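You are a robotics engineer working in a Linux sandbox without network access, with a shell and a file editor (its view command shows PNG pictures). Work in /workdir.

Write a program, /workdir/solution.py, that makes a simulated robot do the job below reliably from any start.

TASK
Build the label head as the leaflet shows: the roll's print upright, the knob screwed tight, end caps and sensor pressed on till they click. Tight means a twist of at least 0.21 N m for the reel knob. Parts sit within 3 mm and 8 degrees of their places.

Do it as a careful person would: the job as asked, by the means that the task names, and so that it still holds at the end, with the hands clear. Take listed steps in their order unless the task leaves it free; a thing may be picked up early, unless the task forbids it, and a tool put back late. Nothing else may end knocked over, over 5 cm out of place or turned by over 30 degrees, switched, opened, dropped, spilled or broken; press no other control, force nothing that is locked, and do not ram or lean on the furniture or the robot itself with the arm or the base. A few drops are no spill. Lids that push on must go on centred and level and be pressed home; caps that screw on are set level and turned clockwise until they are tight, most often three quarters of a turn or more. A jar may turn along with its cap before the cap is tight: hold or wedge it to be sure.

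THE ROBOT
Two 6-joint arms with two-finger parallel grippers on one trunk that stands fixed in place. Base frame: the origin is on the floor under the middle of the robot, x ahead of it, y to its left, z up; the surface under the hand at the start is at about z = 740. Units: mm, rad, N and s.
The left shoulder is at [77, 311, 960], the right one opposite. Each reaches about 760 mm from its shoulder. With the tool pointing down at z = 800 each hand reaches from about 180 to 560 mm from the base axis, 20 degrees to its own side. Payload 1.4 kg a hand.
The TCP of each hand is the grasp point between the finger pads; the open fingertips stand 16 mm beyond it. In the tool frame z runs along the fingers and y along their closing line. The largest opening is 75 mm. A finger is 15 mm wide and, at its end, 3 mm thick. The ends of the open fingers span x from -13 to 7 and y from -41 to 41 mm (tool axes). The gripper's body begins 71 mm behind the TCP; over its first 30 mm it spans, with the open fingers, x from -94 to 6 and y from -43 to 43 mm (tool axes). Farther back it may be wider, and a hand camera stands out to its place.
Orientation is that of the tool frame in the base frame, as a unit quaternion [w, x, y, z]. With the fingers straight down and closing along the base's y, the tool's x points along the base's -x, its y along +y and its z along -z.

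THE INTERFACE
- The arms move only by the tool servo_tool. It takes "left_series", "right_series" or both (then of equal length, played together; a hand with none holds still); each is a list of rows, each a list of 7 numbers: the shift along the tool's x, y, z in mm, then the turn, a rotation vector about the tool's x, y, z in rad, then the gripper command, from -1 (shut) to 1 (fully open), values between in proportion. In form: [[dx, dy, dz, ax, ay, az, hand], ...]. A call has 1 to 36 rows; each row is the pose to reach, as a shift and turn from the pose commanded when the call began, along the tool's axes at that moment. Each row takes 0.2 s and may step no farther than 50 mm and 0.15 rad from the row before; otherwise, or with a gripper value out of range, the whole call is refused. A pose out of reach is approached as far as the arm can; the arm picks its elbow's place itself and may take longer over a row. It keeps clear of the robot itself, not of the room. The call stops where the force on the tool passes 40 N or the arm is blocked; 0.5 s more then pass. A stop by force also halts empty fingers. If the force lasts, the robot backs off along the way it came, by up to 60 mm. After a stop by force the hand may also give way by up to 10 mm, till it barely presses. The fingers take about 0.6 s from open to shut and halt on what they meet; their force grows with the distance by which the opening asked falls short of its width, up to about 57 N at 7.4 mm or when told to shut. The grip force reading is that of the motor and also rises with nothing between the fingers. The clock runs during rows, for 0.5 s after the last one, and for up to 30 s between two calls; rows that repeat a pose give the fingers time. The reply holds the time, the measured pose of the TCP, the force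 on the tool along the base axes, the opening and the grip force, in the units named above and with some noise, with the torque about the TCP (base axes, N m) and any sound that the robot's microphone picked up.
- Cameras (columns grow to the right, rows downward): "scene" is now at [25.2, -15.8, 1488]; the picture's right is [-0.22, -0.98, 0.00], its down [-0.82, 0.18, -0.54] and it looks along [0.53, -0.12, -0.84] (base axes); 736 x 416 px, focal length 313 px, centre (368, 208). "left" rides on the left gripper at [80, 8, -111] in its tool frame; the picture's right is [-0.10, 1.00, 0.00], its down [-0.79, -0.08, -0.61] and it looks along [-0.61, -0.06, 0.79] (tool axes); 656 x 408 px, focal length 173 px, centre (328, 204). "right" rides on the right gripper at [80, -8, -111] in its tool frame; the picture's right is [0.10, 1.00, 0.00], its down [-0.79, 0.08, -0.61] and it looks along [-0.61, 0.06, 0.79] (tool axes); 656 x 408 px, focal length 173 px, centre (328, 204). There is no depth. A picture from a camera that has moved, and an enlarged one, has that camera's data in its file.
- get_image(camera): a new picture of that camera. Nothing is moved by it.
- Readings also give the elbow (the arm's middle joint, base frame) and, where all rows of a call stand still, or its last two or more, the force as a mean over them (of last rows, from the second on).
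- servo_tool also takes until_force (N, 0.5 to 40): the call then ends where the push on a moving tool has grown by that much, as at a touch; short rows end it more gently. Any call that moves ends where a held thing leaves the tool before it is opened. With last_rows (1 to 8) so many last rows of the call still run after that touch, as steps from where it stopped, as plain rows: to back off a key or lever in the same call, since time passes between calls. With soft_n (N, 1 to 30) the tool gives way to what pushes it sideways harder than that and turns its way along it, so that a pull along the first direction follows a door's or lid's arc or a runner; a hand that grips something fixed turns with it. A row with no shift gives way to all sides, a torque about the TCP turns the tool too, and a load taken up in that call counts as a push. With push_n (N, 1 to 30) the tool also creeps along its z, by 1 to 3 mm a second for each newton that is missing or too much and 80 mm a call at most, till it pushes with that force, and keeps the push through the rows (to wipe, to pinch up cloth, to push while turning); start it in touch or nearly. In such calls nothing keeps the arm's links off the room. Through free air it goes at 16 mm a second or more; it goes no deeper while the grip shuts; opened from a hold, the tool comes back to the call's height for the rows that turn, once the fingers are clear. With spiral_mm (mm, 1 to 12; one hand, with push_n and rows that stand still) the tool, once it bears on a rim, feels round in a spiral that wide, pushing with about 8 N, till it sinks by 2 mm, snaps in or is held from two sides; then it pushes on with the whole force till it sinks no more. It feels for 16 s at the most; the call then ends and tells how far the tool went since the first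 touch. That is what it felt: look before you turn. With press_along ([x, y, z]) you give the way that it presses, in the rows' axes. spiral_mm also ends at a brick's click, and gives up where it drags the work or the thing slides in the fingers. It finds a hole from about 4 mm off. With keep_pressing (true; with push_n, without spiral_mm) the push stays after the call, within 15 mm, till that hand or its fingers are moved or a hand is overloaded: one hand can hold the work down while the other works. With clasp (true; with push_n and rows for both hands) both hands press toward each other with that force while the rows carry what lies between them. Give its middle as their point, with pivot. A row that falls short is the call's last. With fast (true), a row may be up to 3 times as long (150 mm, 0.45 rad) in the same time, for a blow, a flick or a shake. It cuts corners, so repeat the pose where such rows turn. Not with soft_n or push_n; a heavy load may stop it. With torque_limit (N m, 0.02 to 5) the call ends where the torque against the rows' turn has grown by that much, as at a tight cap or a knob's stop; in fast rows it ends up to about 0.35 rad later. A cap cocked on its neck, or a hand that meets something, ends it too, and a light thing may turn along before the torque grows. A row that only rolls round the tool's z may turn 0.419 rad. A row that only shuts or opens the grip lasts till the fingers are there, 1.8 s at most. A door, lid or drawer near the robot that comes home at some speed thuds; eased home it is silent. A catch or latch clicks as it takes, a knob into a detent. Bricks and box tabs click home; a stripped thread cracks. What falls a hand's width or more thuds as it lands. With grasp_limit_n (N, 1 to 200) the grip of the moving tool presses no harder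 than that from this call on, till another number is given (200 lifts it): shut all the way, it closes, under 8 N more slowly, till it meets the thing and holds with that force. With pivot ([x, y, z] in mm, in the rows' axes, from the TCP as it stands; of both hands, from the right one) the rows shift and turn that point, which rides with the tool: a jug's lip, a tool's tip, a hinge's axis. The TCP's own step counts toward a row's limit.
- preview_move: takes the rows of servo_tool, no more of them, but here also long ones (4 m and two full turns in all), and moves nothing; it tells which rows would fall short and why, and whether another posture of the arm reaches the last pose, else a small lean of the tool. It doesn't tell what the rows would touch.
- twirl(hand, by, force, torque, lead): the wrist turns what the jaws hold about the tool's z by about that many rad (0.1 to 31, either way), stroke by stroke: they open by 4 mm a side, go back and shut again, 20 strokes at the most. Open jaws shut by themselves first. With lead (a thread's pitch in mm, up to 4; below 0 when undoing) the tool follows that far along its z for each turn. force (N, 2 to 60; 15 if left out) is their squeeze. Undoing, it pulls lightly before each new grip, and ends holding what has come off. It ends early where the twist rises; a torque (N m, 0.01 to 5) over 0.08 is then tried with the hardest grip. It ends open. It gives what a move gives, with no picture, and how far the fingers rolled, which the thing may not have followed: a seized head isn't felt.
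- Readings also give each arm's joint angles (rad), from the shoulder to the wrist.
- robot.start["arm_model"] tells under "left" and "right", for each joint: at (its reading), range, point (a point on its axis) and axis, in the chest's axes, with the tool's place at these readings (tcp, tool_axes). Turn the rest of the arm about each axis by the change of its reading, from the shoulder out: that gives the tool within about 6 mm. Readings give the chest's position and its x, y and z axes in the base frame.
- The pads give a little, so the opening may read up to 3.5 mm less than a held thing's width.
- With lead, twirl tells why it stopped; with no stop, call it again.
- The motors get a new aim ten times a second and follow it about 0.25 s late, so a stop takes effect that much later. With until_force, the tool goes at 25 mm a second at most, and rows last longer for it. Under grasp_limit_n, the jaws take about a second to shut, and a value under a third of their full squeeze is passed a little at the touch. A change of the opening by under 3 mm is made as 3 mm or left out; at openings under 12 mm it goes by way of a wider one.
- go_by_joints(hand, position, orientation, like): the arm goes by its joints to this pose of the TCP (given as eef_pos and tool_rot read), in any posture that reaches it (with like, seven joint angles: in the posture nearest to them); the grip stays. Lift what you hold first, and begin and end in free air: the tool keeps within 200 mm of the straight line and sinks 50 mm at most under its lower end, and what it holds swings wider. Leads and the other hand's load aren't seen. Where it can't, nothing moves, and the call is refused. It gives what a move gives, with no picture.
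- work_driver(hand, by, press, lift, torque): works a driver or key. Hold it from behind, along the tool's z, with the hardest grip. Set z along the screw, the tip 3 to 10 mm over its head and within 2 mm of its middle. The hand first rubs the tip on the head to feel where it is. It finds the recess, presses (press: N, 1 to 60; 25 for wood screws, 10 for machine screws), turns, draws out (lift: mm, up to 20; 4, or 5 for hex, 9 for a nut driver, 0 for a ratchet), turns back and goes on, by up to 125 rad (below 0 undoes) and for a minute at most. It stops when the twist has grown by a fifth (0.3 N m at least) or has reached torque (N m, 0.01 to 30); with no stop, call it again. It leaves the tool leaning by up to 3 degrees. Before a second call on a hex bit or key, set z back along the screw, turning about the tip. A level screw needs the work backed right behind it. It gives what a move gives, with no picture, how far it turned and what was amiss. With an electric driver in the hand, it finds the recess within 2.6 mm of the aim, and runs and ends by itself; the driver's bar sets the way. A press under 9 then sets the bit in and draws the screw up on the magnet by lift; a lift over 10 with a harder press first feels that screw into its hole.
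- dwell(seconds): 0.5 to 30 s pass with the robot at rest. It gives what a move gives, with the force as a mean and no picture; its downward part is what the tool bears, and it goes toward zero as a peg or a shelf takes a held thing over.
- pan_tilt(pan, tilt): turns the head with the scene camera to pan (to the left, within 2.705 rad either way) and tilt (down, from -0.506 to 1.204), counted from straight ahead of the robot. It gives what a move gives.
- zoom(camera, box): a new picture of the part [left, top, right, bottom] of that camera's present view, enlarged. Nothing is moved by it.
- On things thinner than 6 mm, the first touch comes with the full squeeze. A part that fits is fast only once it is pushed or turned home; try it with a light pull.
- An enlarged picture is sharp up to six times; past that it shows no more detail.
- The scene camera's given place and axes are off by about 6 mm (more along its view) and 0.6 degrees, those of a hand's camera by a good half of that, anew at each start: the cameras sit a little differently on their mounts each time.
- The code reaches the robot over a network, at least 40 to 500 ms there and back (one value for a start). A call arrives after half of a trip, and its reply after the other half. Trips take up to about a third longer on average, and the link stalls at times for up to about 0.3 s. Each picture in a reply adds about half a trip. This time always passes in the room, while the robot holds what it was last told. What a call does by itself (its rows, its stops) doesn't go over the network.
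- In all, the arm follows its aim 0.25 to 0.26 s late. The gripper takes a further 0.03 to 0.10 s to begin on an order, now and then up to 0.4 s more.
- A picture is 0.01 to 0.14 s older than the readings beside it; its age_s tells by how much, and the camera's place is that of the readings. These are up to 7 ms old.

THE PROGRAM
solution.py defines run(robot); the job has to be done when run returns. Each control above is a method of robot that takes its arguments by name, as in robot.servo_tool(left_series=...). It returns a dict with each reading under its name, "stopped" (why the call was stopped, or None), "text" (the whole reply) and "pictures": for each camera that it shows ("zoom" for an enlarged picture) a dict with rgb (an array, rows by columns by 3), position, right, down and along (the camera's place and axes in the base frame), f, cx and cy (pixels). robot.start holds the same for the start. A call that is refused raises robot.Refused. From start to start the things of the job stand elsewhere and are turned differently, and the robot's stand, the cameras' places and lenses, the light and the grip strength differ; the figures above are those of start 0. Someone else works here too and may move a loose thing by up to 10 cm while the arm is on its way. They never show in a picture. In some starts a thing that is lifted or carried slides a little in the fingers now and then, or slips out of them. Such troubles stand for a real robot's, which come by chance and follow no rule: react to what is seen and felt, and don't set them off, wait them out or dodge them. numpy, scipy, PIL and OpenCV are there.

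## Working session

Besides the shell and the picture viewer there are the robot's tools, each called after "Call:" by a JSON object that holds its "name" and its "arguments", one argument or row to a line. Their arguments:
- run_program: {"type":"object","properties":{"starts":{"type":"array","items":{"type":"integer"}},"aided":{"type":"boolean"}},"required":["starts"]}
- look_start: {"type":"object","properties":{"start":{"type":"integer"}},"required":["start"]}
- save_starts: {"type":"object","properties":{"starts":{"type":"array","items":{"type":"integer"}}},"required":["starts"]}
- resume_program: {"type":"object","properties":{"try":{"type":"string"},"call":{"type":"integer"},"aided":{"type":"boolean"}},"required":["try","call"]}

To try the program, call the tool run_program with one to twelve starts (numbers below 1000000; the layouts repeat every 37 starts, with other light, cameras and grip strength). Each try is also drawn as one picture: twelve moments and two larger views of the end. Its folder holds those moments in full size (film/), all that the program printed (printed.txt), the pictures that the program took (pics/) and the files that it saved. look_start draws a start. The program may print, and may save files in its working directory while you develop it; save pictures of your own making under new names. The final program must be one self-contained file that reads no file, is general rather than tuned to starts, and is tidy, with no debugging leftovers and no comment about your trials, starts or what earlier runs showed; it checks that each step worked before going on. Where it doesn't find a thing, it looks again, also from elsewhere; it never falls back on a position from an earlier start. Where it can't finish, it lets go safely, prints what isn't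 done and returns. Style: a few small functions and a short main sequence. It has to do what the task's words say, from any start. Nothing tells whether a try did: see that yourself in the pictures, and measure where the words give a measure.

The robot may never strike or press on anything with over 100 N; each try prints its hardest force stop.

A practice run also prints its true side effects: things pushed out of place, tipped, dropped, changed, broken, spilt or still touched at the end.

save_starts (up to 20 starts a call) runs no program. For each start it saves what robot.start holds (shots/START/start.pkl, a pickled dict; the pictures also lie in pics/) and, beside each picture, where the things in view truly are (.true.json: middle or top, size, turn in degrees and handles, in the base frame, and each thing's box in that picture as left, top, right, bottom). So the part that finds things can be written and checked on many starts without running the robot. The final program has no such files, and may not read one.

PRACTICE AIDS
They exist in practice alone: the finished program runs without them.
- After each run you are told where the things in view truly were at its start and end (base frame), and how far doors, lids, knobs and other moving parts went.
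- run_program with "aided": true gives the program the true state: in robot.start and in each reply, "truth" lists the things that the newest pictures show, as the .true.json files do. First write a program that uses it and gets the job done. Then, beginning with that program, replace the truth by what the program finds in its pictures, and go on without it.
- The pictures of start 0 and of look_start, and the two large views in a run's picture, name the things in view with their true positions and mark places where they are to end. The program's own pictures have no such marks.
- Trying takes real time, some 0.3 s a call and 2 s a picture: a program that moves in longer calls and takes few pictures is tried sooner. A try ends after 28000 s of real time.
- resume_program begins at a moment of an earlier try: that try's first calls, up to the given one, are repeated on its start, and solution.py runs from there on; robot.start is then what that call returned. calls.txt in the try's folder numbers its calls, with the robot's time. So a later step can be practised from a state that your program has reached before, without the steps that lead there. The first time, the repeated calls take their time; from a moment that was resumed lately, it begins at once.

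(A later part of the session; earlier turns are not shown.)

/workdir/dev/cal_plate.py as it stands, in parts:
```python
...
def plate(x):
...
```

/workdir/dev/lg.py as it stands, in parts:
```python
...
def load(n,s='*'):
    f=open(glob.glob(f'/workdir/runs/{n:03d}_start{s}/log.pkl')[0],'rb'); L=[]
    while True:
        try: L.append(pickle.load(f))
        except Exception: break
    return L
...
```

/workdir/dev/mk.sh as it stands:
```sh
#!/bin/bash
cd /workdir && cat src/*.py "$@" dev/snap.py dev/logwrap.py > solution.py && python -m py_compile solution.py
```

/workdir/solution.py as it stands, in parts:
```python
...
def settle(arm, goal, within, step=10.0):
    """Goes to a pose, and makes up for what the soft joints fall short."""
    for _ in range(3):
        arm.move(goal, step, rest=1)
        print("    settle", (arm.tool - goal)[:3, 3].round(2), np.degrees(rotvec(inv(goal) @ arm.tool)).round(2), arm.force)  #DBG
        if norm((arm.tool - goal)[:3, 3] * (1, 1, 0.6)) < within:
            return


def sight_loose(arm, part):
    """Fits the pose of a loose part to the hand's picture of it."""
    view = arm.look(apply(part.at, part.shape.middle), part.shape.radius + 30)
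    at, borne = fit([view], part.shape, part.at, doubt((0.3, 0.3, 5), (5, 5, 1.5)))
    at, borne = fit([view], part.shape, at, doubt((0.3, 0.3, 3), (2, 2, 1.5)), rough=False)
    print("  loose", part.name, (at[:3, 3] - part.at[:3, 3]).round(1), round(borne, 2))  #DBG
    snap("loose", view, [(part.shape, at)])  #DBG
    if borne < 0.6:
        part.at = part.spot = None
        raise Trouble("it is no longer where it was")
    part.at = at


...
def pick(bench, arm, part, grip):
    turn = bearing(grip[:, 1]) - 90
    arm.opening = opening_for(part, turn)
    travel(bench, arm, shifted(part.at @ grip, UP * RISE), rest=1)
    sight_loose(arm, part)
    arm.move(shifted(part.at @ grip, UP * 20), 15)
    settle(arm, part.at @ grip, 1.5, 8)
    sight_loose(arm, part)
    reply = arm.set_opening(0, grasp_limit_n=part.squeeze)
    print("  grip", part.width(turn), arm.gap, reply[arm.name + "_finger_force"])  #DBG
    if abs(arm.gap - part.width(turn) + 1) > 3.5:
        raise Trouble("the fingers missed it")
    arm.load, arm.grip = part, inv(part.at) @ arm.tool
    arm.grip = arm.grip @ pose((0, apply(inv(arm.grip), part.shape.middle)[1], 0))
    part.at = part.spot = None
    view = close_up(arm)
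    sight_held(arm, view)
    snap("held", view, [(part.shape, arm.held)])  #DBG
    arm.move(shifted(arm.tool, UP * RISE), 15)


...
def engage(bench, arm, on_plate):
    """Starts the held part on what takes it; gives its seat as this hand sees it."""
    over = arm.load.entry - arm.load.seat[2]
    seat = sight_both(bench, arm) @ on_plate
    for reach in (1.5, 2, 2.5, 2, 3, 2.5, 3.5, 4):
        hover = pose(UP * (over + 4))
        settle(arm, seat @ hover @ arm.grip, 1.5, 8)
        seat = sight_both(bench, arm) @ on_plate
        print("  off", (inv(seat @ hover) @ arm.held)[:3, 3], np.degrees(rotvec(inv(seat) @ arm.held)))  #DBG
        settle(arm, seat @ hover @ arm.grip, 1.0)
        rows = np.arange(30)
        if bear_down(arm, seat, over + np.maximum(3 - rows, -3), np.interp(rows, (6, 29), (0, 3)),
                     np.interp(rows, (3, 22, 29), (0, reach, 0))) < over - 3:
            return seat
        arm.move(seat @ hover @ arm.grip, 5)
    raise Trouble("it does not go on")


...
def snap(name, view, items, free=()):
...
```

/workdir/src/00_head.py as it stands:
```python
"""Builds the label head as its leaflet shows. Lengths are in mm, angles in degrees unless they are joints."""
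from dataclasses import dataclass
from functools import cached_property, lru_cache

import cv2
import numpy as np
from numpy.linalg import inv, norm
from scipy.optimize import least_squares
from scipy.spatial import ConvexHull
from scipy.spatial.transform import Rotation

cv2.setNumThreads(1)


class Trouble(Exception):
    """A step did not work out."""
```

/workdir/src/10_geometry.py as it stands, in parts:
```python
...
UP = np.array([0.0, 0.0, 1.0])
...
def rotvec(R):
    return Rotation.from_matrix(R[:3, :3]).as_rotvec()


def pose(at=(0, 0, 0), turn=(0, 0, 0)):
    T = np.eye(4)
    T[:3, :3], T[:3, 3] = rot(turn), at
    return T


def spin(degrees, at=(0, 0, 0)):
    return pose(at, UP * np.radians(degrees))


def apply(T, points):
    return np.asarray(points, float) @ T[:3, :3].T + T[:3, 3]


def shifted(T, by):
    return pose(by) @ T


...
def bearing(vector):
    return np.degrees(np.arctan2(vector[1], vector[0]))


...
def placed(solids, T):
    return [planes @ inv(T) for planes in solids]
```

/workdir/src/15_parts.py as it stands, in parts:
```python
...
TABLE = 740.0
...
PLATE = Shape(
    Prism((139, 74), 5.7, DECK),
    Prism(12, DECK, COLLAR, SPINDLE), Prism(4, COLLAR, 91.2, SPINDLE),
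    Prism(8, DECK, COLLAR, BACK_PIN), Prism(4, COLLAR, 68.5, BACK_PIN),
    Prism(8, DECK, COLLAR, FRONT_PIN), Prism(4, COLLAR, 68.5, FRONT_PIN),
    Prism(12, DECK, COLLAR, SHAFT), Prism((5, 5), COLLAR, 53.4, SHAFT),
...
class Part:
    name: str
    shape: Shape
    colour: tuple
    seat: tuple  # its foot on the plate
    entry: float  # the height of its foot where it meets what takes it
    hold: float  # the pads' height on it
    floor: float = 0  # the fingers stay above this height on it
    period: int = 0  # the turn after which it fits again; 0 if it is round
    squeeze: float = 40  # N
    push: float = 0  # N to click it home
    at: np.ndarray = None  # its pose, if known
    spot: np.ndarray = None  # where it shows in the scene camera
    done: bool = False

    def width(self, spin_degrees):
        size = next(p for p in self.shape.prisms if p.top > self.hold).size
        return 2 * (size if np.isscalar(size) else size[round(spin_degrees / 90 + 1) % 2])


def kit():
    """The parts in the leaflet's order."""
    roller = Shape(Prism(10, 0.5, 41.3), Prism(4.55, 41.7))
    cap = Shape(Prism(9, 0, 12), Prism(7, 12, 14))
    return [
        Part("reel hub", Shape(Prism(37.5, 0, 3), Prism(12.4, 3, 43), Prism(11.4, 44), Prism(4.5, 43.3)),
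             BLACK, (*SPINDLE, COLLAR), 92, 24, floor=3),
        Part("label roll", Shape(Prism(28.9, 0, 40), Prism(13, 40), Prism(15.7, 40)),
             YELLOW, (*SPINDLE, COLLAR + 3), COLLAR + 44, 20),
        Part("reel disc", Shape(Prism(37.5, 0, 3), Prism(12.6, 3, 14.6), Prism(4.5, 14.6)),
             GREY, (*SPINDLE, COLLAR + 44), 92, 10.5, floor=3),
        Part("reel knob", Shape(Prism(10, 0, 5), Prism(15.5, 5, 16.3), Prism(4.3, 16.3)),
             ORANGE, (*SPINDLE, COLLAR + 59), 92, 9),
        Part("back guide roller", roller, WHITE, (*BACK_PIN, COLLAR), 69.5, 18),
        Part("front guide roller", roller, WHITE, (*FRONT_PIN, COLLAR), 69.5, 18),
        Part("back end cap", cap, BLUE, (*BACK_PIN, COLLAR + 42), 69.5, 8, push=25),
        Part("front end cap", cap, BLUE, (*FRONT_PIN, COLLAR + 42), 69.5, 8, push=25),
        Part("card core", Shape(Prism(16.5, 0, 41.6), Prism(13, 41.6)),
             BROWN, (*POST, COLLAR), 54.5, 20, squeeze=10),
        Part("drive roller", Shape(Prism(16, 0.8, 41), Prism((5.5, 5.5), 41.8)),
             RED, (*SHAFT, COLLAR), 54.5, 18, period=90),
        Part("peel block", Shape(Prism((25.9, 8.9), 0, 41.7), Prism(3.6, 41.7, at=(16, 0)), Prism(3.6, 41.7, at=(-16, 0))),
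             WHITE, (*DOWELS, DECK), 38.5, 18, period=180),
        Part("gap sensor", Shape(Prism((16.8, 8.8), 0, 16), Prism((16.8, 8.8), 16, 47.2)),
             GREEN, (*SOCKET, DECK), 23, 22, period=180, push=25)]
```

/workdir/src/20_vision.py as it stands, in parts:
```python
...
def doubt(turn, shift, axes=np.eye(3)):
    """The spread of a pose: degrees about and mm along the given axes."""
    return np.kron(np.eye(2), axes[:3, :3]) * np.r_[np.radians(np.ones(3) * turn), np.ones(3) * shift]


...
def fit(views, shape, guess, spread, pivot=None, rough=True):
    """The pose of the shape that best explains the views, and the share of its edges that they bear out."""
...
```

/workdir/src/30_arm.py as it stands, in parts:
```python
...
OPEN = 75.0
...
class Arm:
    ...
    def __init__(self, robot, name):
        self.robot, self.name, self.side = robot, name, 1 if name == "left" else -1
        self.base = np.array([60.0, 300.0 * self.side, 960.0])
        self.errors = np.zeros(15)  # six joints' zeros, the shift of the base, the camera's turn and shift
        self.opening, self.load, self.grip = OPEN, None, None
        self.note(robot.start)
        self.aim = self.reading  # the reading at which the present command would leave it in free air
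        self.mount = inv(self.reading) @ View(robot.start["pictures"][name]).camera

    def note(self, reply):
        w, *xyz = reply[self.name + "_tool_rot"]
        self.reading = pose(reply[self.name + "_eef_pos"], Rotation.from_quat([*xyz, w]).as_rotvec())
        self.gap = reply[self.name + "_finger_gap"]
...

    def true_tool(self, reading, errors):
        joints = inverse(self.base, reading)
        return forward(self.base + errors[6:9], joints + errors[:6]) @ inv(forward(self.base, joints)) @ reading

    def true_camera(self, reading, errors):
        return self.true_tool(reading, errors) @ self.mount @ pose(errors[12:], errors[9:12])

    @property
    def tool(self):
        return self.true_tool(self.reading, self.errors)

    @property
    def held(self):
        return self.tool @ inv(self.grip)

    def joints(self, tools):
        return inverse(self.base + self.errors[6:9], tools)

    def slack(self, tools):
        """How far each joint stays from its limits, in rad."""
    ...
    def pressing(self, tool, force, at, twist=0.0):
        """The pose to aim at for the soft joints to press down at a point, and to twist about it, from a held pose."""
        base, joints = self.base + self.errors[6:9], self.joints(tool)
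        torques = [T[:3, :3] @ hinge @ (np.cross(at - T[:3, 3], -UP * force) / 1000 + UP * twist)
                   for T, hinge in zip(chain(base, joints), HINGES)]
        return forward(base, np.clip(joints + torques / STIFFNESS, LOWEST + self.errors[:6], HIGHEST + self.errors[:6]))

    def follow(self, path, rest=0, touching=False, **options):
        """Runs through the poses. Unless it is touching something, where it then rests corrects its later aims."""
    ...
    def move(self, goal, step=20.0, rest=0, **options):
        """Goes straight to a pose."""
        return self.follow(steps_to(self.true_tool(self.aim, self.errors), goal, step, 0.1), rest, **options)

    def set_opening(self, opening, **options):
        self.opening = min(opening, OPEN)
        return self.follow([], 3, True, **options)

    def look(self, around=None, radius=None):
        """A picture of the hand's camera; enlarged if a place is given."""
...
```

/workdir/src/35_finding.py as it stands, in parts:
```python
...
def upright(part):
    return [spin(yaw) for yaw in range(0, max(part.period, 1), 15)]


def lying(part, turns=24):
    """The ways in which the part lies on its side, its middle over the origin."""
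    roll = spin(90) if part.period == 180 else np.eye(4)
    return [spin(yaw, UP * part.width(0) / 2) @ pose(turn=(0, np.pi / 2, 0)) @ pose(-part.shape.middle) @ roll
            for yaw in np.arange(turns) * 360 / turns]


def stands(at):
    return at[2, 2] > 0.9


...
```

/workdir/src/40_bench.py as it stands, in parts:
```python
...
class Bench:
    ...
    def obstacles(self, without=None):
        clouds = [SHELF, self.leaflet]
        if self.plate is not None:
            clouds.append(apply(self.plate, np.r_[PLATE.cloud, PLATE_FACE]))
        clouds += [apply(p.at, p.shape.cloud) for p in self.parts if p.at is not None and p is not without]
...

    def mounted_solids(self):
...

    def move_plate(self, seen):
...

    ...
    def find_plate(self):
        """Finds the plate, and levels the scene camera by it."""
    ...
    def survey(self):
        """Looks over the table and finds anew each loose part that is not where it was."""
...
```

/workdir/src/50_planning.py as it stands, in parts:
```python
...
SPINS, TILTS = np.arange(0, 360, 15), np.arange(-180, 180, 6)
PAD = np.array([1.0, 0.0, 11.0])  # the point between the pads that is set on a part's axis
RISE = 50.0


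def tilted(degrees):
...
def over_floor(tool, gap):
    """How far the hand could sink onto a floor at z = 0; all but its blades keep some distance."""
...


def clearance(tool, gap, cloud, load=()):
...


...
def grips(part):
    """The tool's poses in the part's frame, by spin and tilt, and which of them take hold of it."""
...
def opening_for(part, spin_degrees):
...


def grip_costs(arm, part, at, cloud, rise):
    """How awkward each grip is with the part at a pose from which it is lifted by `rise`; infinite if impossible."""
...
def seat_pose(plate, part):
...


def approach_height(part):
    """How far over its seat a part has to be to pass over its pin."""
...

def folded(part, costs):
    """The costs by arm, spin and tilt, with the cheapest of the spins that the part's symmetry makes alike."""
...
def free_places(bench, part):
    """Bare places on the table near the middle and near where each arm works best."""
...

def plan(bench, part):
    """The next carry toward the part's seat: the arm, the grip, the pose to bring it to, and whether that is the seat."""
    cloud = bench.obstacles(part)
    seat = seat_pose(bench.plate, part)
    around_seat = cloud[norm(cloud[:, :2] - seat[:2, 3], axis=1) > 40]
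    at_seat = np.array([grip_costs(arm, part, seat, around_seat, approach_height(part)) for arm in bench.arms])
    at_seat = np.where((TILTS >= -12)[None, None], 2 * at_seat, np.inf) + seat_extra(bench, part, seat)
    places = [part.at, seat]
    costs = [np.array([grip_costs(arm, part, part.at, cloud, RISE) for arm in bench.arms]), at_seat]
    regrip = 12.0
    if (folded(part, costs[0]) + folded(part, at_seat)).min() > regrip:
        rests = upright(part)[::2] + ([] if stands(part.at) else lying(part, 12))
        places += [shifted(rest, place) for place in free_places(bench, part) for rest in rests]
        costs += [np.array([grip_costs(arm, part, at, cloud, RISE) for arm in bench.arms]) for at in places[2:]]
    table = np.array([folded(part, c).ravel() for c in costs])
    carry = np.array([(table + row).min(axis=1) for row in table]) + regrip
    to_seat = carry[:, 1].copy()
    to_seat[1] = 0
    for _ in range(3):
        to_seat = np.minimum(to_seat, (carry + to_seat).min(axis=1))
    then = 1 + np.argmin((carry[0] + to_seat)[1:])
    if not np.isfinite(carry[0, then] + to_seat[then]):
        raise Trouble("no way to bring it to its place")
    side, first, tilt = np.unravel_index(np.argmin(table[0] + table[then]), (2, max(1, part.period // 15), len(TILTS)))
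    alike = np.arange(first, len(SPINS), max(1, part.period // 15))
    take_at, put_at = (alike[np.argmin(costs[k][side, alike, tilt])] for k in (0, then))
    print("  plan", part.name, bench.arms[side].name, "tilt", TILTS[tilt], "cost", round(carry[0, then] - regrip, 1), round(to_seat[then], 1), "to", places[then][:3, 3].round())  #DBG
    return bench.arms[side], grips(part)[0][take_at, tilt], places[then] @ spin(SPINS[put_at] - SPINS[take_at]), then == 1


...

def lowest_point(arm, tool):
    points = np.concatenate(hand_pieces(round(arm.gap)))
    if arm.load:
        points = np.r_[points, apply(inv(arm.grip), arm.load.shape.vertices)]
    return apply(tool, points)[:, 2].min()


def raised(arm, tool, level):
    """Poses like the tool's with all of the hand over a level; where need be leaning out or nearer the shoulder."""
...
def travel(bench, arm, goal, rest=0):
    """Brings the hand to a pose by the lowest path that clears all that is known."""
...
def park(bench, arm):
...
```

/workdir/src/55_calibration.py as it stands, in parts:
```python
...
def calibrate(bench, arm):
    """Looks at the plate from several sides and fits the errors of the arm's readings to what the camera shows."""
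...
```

View /workdir/pics/a.png

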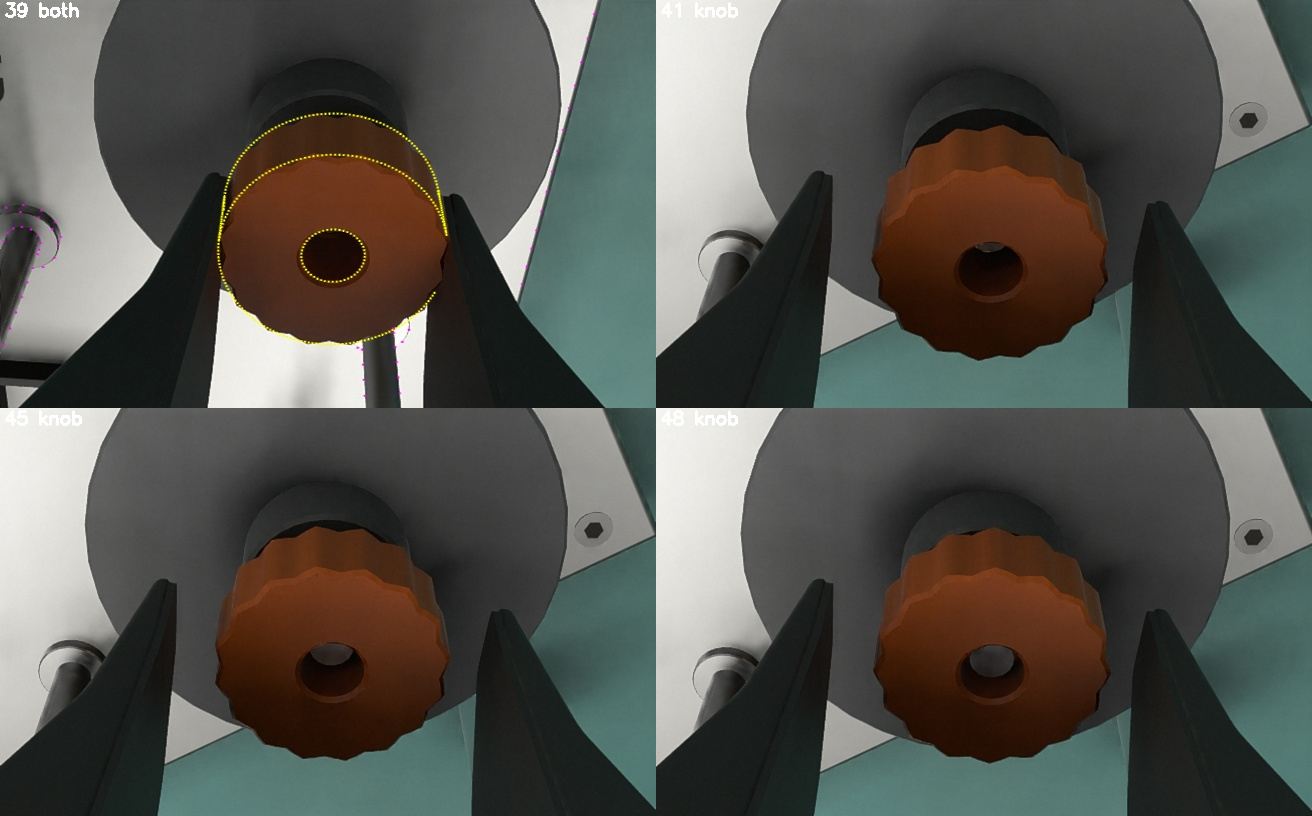

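```bash
cd /workdir && df -h . | tail -1 && du -sh runs && python - <<'E'
p='src/30_arm.py'; s=open(p).read()
s=s.replace('''                self.aim = self.reading
                break
        if not touching:''','''                self.aim = self.reading
                break
        if self.load and self.opening == 0 and self.gap < self.span - 5:
            self.load = None
            raise Trouble("it slipped out of the fingers")
        if not touching:''')
s=s.replace("self.opening, self.load, self.grip = OPEN, None, None","self.opening = OPEN\n        self.load = self.grip = self.span = None  # the held part, the tool's pose in its frame, and its width")
open(p,'w').write(s)

p='src/15_parts.py'; s=open(p).read()
s=s.replace("    push: float = 0  # N to click it home\n","    clicks: bool = False\n    pitch: float = 0  # of its thread\n")
s=s.replace("push=25","clicks=True").replace("92, 9),","92, 9, pitch=1.25),").replace("COLLAR + 44), 92","COLLAR + 44.3), 92").replace("COLLAR + 59)","COLLAR + 59.3)")
s=s.replace("squeeze: float = 40","squeeze: float = 50").replace("COLLAR + 44, 20)","COLLAR + 44, 20, squeeze=30)")
s=s.replace('''    def width(self''','''    @property
    def over(self):
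        return self.entry - self.seat[2]

    def width(self''')
open(p,'w').write(s)

p='src/50_planning.py'; s=open(p).read()
a=s.index('def plan('); b=s.index('def lowest_point')
s=s[:a]+'''def seat_costs(bench, part, cloud):
    seat = seat_pose(bench.plate, part)
    around = cloud[norm(cloud[:, :2] - seat[:2, 3], axis=1) > 40]
    costs = np.array([grip_costs(arm, part, seat, around, approach_height(part)) for arm in bench.arms])
    costs = np.where(TILTS >= -12, 2 * costs, np.inf)
    if part.pitch:
        costs += 120 / np.maximum(np.isfinite(costs).sum(axis=1, keepdims=True) - 2, 1e-3)
    return costs


def plan(bench, part):
    """The next carry toward the part's seat: the arm, the grip, the pose to bring it to, and whether that is the seat."""
    cloud = bench.obstacles(part)
    places = [part.at, seat_pose(bench.plate, part)]
    costs = [np.array([grip_costs(arm, part, part.at, cloud, RISE) for arm in bench.arms]), seat_costs(bench, part, cloud)]
    if (folded(part, costs[0]) + folded(part, costs[1])).min() > REGRIP:
        rests = upright(part)[::2] + ([] if stands(part.at) else lying(part, 12))
        places += [shifted(rest, place) for place in free_places(bench, part) for rest in rests]
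        costs += [np.array([grip_costs(arm, part, at, cloud, RISE) for arm in bench.arms]) for at in places[2:]]
    table = np.array([folded(part, c).ravel() for c in costs])
    carry = np.array([(table + row).min(axis=1) for row in table]) + REGRIP
    to_seat = carry[:, 1].copy()
    to_seat[1] = 0
    for _ in range(3):
        to_seat = np.minimum(to_seat, (carry + to_seat).min(axis=1))
    then = 1 + np.argmin((carry[0] + to_seat)[1:])
    if not np.isfinite(carry[0, then] + to_seat[then]):
        raise Trouble("there is no way to bring it to its place")
    side, first, tilt = np.unravel_index(np.argmin(table[0] + table[then]), (2, max(1, part.period // 15), len(TILTS)))
    alike = np.arange(first, len(SPINS), max(1, part.period // 15))
    take_at, put_at = (alike[np.argmin(costs[k][side, alike, tilt])] for k in (0, then))
    print("  plan", part.name, bench.arms[side].name, "tilt", TILTS[tilt], "cost", round(carry[0, then] - REGRIP, 1), round(to_seat[then], 1), "from", part.at[:3, 3].round(), "to", places[then][:3, 3].round())  #DBG
    return bench.arms[side], grips(part)[0][take_at, tilt], places[then] @ spin(SPINS[put_at] - SPINS[take_at]), then == 1


'''+s[b:]
s=s.replace("RISE = 50.0\n","RISE = 50.0\nREGRIP = 14.0  # what one more carry costs, on the scale of a grip's awkwardness\n")
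open(p,'w').write(s)
E
cat > src/60_handling.py <<'E'
# ---------------------------------------------------------------- taking and setting down

def settle(arm, goal, within, step=10.0):
    """Goes to a pose, and makes up for what the soft joints fall short."""
    for _ in range(3):
        arm.move(goal, step, rest=1)
        print("    settle", (arm.tool - goal)[:3, 3].round(2), np.degrees(rotvec(inv(goal) @ arm.tool)).round(2), arm.force)  #DBG
        if norm((arm.tool - goal)[:3, 3] * (1, 1, 0.6)) < within:
            return


def sight_loose(arm, part):
    """Fits the pose of a loose part to the hand's picture of it."""
    view = arm.look(apply(part.at, part.shape.middle), part.shape.radius + 30)
    at, borne = fit([view], part.shape, part.at, doubt((0.3, 0.3, 5), (5, 5, 1.5)))
    at, borne = fit([view], part.shape, at, doubt((0.3, 0.3, 3), (2, 2, 1.5)), rough=False)
    print("  loose", part.name, (at[:3, 3] - part.at[:3, 3]).round(1), round(borne, 2))  #DBG
    snap("loose", view, [(part.shape, at)])  #DBG
    if borne < 0.55:
        part.at = part.spot = None
        raise Trouble("it is no longer where it was")
    part.at = at


def close_up(arm):
    shape = arm.load.shape
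    return arm.look(apply(arm.held, shape.middle - 5 * UP), max(shape.radius, shape.height / 2) + 16)


def sight_held(arm, view):
    """Fits the pose of the held part in the hand to a picture; it may have slid."""
    shape, pads = arm.load.shape, apply(arm.tool, PAD)
    steady, slid = doubt((0.5, 1.5, 0.5), (2, 1.5, 2), arm.tool), doubt((0.5, 8, 0.5), (4, 1, 5), arm.tool)
    at, borne = fit([view], shape, arm.held, steady, pads, rough=False)
    other, better = fit([view], shape, fit([view], shape, arm.held, slid, pads)[0], steady, pads, rough=False)
    if better > borne + 0.08:
        at, borne = other, better
    change = inv(arm.tool) @ at @ arm.grip  #DBG
    print("  held", arm.load.name, apply(change, PAD).round(2) - PAD, np.degrees(rotvec(change)).round(2), round(borne, 2), round(better, 2))  #DBG
    snap("held", view, [(shape, at)])  #DBG
    arm.grip = inv(at) @ arm.tool
    if borne < 0.4:
        raise Trouble("it does not sit in the fingers as it should")


def pick(bench, arm, part, grip):
    turn = bearing(grip[:, 1]) - 90
    arm.opening = opening_for(part, turn)
    travel(bench, arm, shifted(part.at @ grip, UP * RISE), rest=1)
    sight_loose(arm, part)
    arm.move(shifted(part.at @ grip, UP * 20), 15)
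    settle(arm, part.at @ grip, 1.5, 8)
    sight_loose(arm, part)
    reply = arm.set_opening(0, grasp_limit_n=part.squeeze)
    print("  grip", part.width(turn), arm.gap, reply[arm.name + "_finger_force"])  #DBG
    grip, part.at, part.spot = inv(part.at) @ arm.tool, None, None
    if abs(arm.gap - part.width(turn) + 1) > 3.5:
        raise Trouble("the fingers missed it")
    arm.load, arm.span = part, arm.gap
    arm.grip = grip @ pose((0, apply(inv(grip), part.shape.middle)[1], 0))
    sight_held(arm, close_up(arm))
    arm.move(shifted(arm.tool, UP * RISE), 15)


def let_go(arm, rise):
    """Eases off, opens the fingers and lifts the hand."""
    arm.move(arm.tool, touching=True)
    arm.set_opening(arm.span + 14)
    arm.load.at, arm.load = arm.held, None
    arm.move(shifted(arm.tool, UP * rise), 12)


def put_down(bench, arm, target):
    travel(bench, arm, shifted(target @ arm.grip, UP * RISE), rest=1)
    sight_held(arm, close_up(arm))
    settle(arm, shifted(target @ arm.grip, UP * 8), 2, 12)
    arm.move(shifted(target @ arm.grip, -UP * 5), 3, touching=True)
    print("  down", arm.tool[:3, 3] - (target @ arm.grip)[:3, 3], arm.force)  #DBG
    part = arm.load
    let_go(arm, RISE)
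    part.at = shifted(target, (part.at - target)[:3, 3] * (1, 1, 0))


# ---------------------------------------------------------------- putting parts on the plate

def sight_plate(bench, arm, views, part, at):
    """The plate's pose as this hand sees it, past a part at a pose."""
    views = [copy(view) for view in views]
    for view in views:
        view.blinds = view.blinds + placed(part.shape.solids, at) + bench.mounted_solids()
    seen, borne = fit(views[:1], PLATE, bench.plate, doubt(0.5, 2.5), arm.tool[:3, 3])
    seen, borne = fit(views, PLATE, seen, doubt(0.5, 2.5), arm.tool[:3, 3], rough=False)
    print("  plate", (seen[:3, 3] - bench.plate[:3, 3]).round(2), np.degrees(rotvec(seen @ inv(bench.plate))).round(2), round(borne, 2))  #DBG
    snap("wide", views[0], [(PLATE, seen)])  #DBG
    if borne < 0.6:
        raise Trouble("the plate is no longer where it was")
    bench.move_plate(seen)
    return seen


def sight_both(bench, arm):
    views = [arm.look(), close_up(arm)]
    sight_held(arm, views[1])
    return sight_plate(bench, arm, views, arm.load, arm.held)


def bear_down(arm, seat, heights, forces, radii=0.0):
    """Aims the held part at heights over its seat, pressing and circling; gives where it came to and what was heard."""
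    path = []
    for k, (height, force, radius) in enumerate(zip(*np.broadcast_arrays(heights, forces, radii))):
        foot = seat @ spin(0.6 * radius * np.sin(0.6 * k), (radius * np.cos(0.9 * k), radius * np.sin(0.9 * k), height))
        path.append(arm.pressing(foot @ arm.grip, force, foot[:3, 3]))
    reply = arm.follow(path, touching=True)
    off = inv(seat) @ arm.held  #DBG
    print("  bear", round(height, 1), round(force, 1), off[:3, 3].round(2), np.degrees(rotvec(off)).round(2), arm.force, reply.get("heard") or "")  #DBG
    return (inv(seat) @ arm.held)[:3, 3], reply.get("heard") or ""


def engage(bench, arm, on_plate):
    """Starts the held part on what takes it; gives its seat as this hand sees it."""
    over, rows = arm.load.over, np.arange(30)
    hover = pose(UP * (over + 4))
    seat = sight_both(bench, arm) @ on_plate
    for reach in (1.5, 2, 2.5, 2, 3, 2.5, 3.5, 4):
        settle(arm, seat @ hover @ arm.grip, 1.5, 8)
        seat = sight_both(bench, arm) @ on_plate
        print("  off", (inv(seat @ hover) @ arm.held)[:3, 3], np.degrees(rotvec(inv(seat) @ arm.held)))  #DBG
        settle(arm, seat @ hover @ arm.grip, 1.0)
        foot, _ = bear_down(arm, seat, over + np.maximum(3 - rows, -3), np.interp(rows, (6, 29), (0, 3)),
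                            np.interp(rows, (3, 22, 29), (0, reach, 0)))
        if foot[2] < over - 2.7 and norm(foot[:2]) < 3.5:
            return seat
        arm.move(seat @ hover @ arm.grip, 5)
    raise Trouble("it does not go on")


def slide_home(arm, seat):
    foot = (inv(seat) @ arm.held)[:3, 3]
    for force in (3, 5, 8):
        if foot[2] > 3:
            foot, _ = bear_down(arm, seat, np.linspace(foot[2], -1, int(foot[2] / 4) + 3), 0)
        foot, _ = bear_down(arm, seat, max(foot[2] - 3, -1), np.linspace(1, force, 7), 1)
        if foot[2] < 4:
            return
    raise Trouble("it jams on its way down")


def click_home(arm, seat):
    """Presses harder and harder till the part is heard to snap in."""
    foot = (inv(seat) @ arm.held)[:3, 3]
    for force in range(6, 36, 3):
        foot, heard = bear_down(arm, seat, foot[2], [force - 2, force - 1, force])
        if "snap" in heard or "click" in heard or norm(foot[:2]) > 6:
            break
    bear_down(arm, seat, foot[2], np.r_[force + 2, force + 2, np.linspace(force, 0, 7)])
    if not heard:
        raise Trouble("it does not click")


def check_seated(bench, arm, part, on_plate):
    """Looks whether the part that was let go sits at its place."""
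    views = [arm.look(), arm.look(apply(part.at, part.shape.middle), part.shape.radius + 30)]
    seat = sight_plate(bench, arm, views, part, bench.plate @ on_plate) @ on_plate
    views[1].blinds += [s for p in bench.parts if p.done and p.seat[:2] != part.seat[:2] for s in placed(p.shape.solids, p.at)]
    at, borne = fit(views[1:], part.shape, seat, doubt((0.5, 0.5, 2), (0.7, 0.7, 2)))
    print("  seated", part.name, (inv(seat) @ at)[:3, 3], np.degrees(rotvec(inv(seat) @ at)), round(borne, 2))  #DBG
    snap("seated", views[1], [(part.shape, at)])  #DBG
    if borne < 0.4 or norm((at - seat)[:3, 3]) > 3:
        part.at = at if borne > 0.4 else None
        raise Trouble("it does not sit at its place")
    part.done, part.at = True, bench.plate @ on_plate


def insert(bench, arm, target):
    part, on_plate = arm.load, inv(bench.plate) @ target
    travel(bench, arm, shifted(target @ arm.grip, UP * approach_height(part)), rest=1)
    seat = engage(bench, arm, on_plate)
    if part.pitch:
        screw(bench, arm, seat)
    else:
        slide_home(arm, seat)
    if part.clicks:
        click_home(arm, seat)
    let_go(arm, min(approach_height(part) + 10, RISE))
    check_seated(bench, arm, part, on_plate)


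E
cat > src/65_screwing.py <<'E'
# ---------------------------------------------------------------- screwing the knob on

TIGHT = 0.34  # N m; well over the 0.21 asked for, as the twist is felt only roughly


class Wrench:
    """A hand that swings about the knob's axis. Turns count anticlockwise from where it first held the knob."""

    def __init__(self, bench, arm, seat):
        held = inv(seat) @ arm.held
        self.arm, self.seat, self.height, self.turn = arm, seat, held[2, 3], 0.0
        self.grip = spin(bearing(held[:, 0])) @ arm.grip
        cloud = bench.obstacles(arm.load)
        self.cloud = cloud[norm(cloud[:, :2] - seat[:2, 3], axis=1) > 40]
        self.first, self.last = (self.farthest(way) for way in (5, -5))

    def knob(self, turn):
        return self.seat @ spin(turn, UP * self.height)

    def farthest(self, step):
        for turn in range(step, 48 * step, step):
            tool = self.knob(turn) @ self.grip
            if (self.arm.slack(tool) < (0.1, 0.1, 0.15, 0.05, 0.1, 0.2)).any() or clearance(tool, 45, self.cloud) < 8:
                break
        return turn - step

    def swing(self, to, **options):
        """Swings to a turn, following the thread if the fingers are shut; gives whether it was stopped."""
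        shut = self.arm.opening == 0
        knobs = [self.knob(turn) for turn in np.linspace(self.turn, to, int(abs(to - self.turn) / (7 if shut else 8)) + 2)]
        path = [self.arm.pressing(T @ self.grip, 1.0 * shut, T[:3, 3]) for T in knobs[1:]]
        stopped = self.arm.follow(path, touching=shut, **options)["stopped"]
        if stopped:
            middle = (self.turn + to) / 2
            to = middle + bearing((inv(self.knob(middle) @ self.grip @ inv(self.arm.tool) @ self.knob(middle)) @ self.knob(middle))[:, 0])
        self.height = max(0.0, self.height + shut * self.arm.load.pitch * (to - self.turn) / 360)
        self.turn = to
        return stopped

    def twist(self):
        arm = self.arm
        return (arm.torque + np.cross(arm.tool[:3, 3] - self.seat[:3, 3], arm.force) / 1000)[2]

    def tighten(self, idle):
        """Turns on in small steps for as long as the knob resists; gives whether it came tight."""
        felt = []
        while self.turn > self.last - 3:
            self.swing(self.turn - 1.5)
            felt.append(self.twist() - idle)
            print("  tighten", round(self.turn, 1), round(bearing((inv(self.knob(self.turn)) @ self.arm.tool @ inv(self.grip))[:, 0]), 1), round(felt[-1], 2))  #DBG
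            if len(felt) > 3 and np.mean(felt[-3:]) > TIGHT:
                return True
            if len(felt) > 6 and np.mean(felt[-4:]) < 0.05:
                break
        return False


def screw(bench, arm, seat):
    """Turns the knob down, stroke by stroke, till it is tight."""
    wrench, idle, turned = Wrench(bench, arm, seat), [0.04], 0
    print("  range", wrench.first, wrench.last)  #DBG
    while turned < 10 * 360:
        stopped = wrench.swing(wrench.last, torque_limit=0.15)
        print("  stroke", round(wrench.turn), round(wrench.height, 1), (inv(seat) @ arm.tool @ inv(wrench.grip))[:3, 3], round(wrench.twist(), 2), arm.force, arm.gap)  #DBG
        if not stopped:
            idle.append(wrench.twist())
        if (stopped or idle[-1] > np.median(idle) + 0.2) and wrench.tighten(np.median(idle)):
            return
        turned += max(wrench.first - wrench.turn, 15)
        arm.move(arm.tool, touching=True)
        arm.set_opening(arm.span + 14)
        wrench.swing(wrench.first)
        arm.set_opening(0)
    raise Trouble("it does not come tight")


E
python - <<'E'
p='/workdir/src/65_screwing.py'; s=open(p).read()
s=s.replace("bearing((inv(self.knob(middle) @ self.grip @ inv(self.arm.tool) @ self.knob(middle)) @ self.knob(middle))[:, 0])","bearing((inv(self.knob(middle)) @ self.arm.tool @ inv(self.grip))[:, 0])")
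open(p,'w').write(s)
p='/workdir/src/00_head.py'; s=open(p).read()
s=s.replace("from dataclasses","from copy import copy\nfrom dataclasses")
open(p,'w').write(s)
E
cat > src/70_main.py <<'E'
# ---------------------------------------------------------------- the job

def look_over(bench):
    for arm in bench.arms:
        park(bench, arm)
    bench.find_plate()
    bench.survey()


def back_off(bench, arm):
    """After a mishap: lifts the hand clear, and sets down what it still holds."""
    if arm.load is None:
        arm.set_opening(arm.gap + 14)
    arm.move(next(raised(arm, arm.tool, TABLE + 105), arm.tool), 10)
    if arm.load:
        put_down(bench, arm, refuge(bench, arm))


def mount(bench, part):
    """Carries the part to its seat, by way of the table if need be, and starts over after a mishap."""
    for _ in range(10):
        if part.at is None:
            look_over(bench)
        if part.at is None:
            continue
        arm, grip, target, is_seat = plan(bench, part)
        park(bench, bench.arms[arm is bench.arms[0]])
        try:
            pick(bench, arm, part, grip)
            (insert if is_seat else put_down)(bench, arm, target)
        except Trouble as trouble:
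            print("TROUBLE", part.name, trouble, _calls)  #DBG
            back_off(bench, arm)
        if part.done:
            return
    raise Trouble(f"the {part.name} could not be fitted")


def run(robot):
    bench = Bench(robot)
    try:
        look_over(bench)
        for arm in bench.arms:
            calibrate(bench, arm)
        for part in bench.parts:
            mount(bench, part)
    except Trouble as trouble:
        print(f"Stopped: {trouble}. Not fitted: {', '.join(p.name for p in bench.parts if not p.done)}.")
    for arm in bench.arms:
        park(bench, arm)
E
python - <<'E'
p='/workdir/src/50_planning.py'; s=open(p).read()
s=s.replace('''def lowest_point(''','''def refuge(bench, arm):
    """A pose on the table in which the arm can set down what it holds."""
    part, cloud = arm.load, bench.obstacles()
    rests = [spin(yaw) for yaw in SPINS] + [rest @ spin(half) for rest in lying(part) for half in (0, 180)]
    options = []
    for at in [shifted(rest, place) for place in free_places(bench, part) for rest in rests]:
        tool, gap = at @ arm.grip, round(arm.span + 14)
        slack = min(arm.slack(tool).min(), arm.slack(shifted(tool, UP * RISE)).min())
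        if slack > 0.05 and over_floor(tool, gap) > TABLE - 3 and clearance(tool, gap, cloud) > 8:
            options.append((min(slack, 0.4) - tool[2, 2] + stands(at), at))
    if not options:
        raise Trouble(f"there is no place to set the {part.name} down")
    return max(options, key=lambda option: option[0])[1]


def lowest_point(''')
open(p,'w').write(s)
E
rm -rf runs/008* runs/009* runs/010* runs/011* runs/013*; dev/mk.sh
```

```text
/dev/vda        252G  2.5G   79G   4% /
1.1G	runs
```

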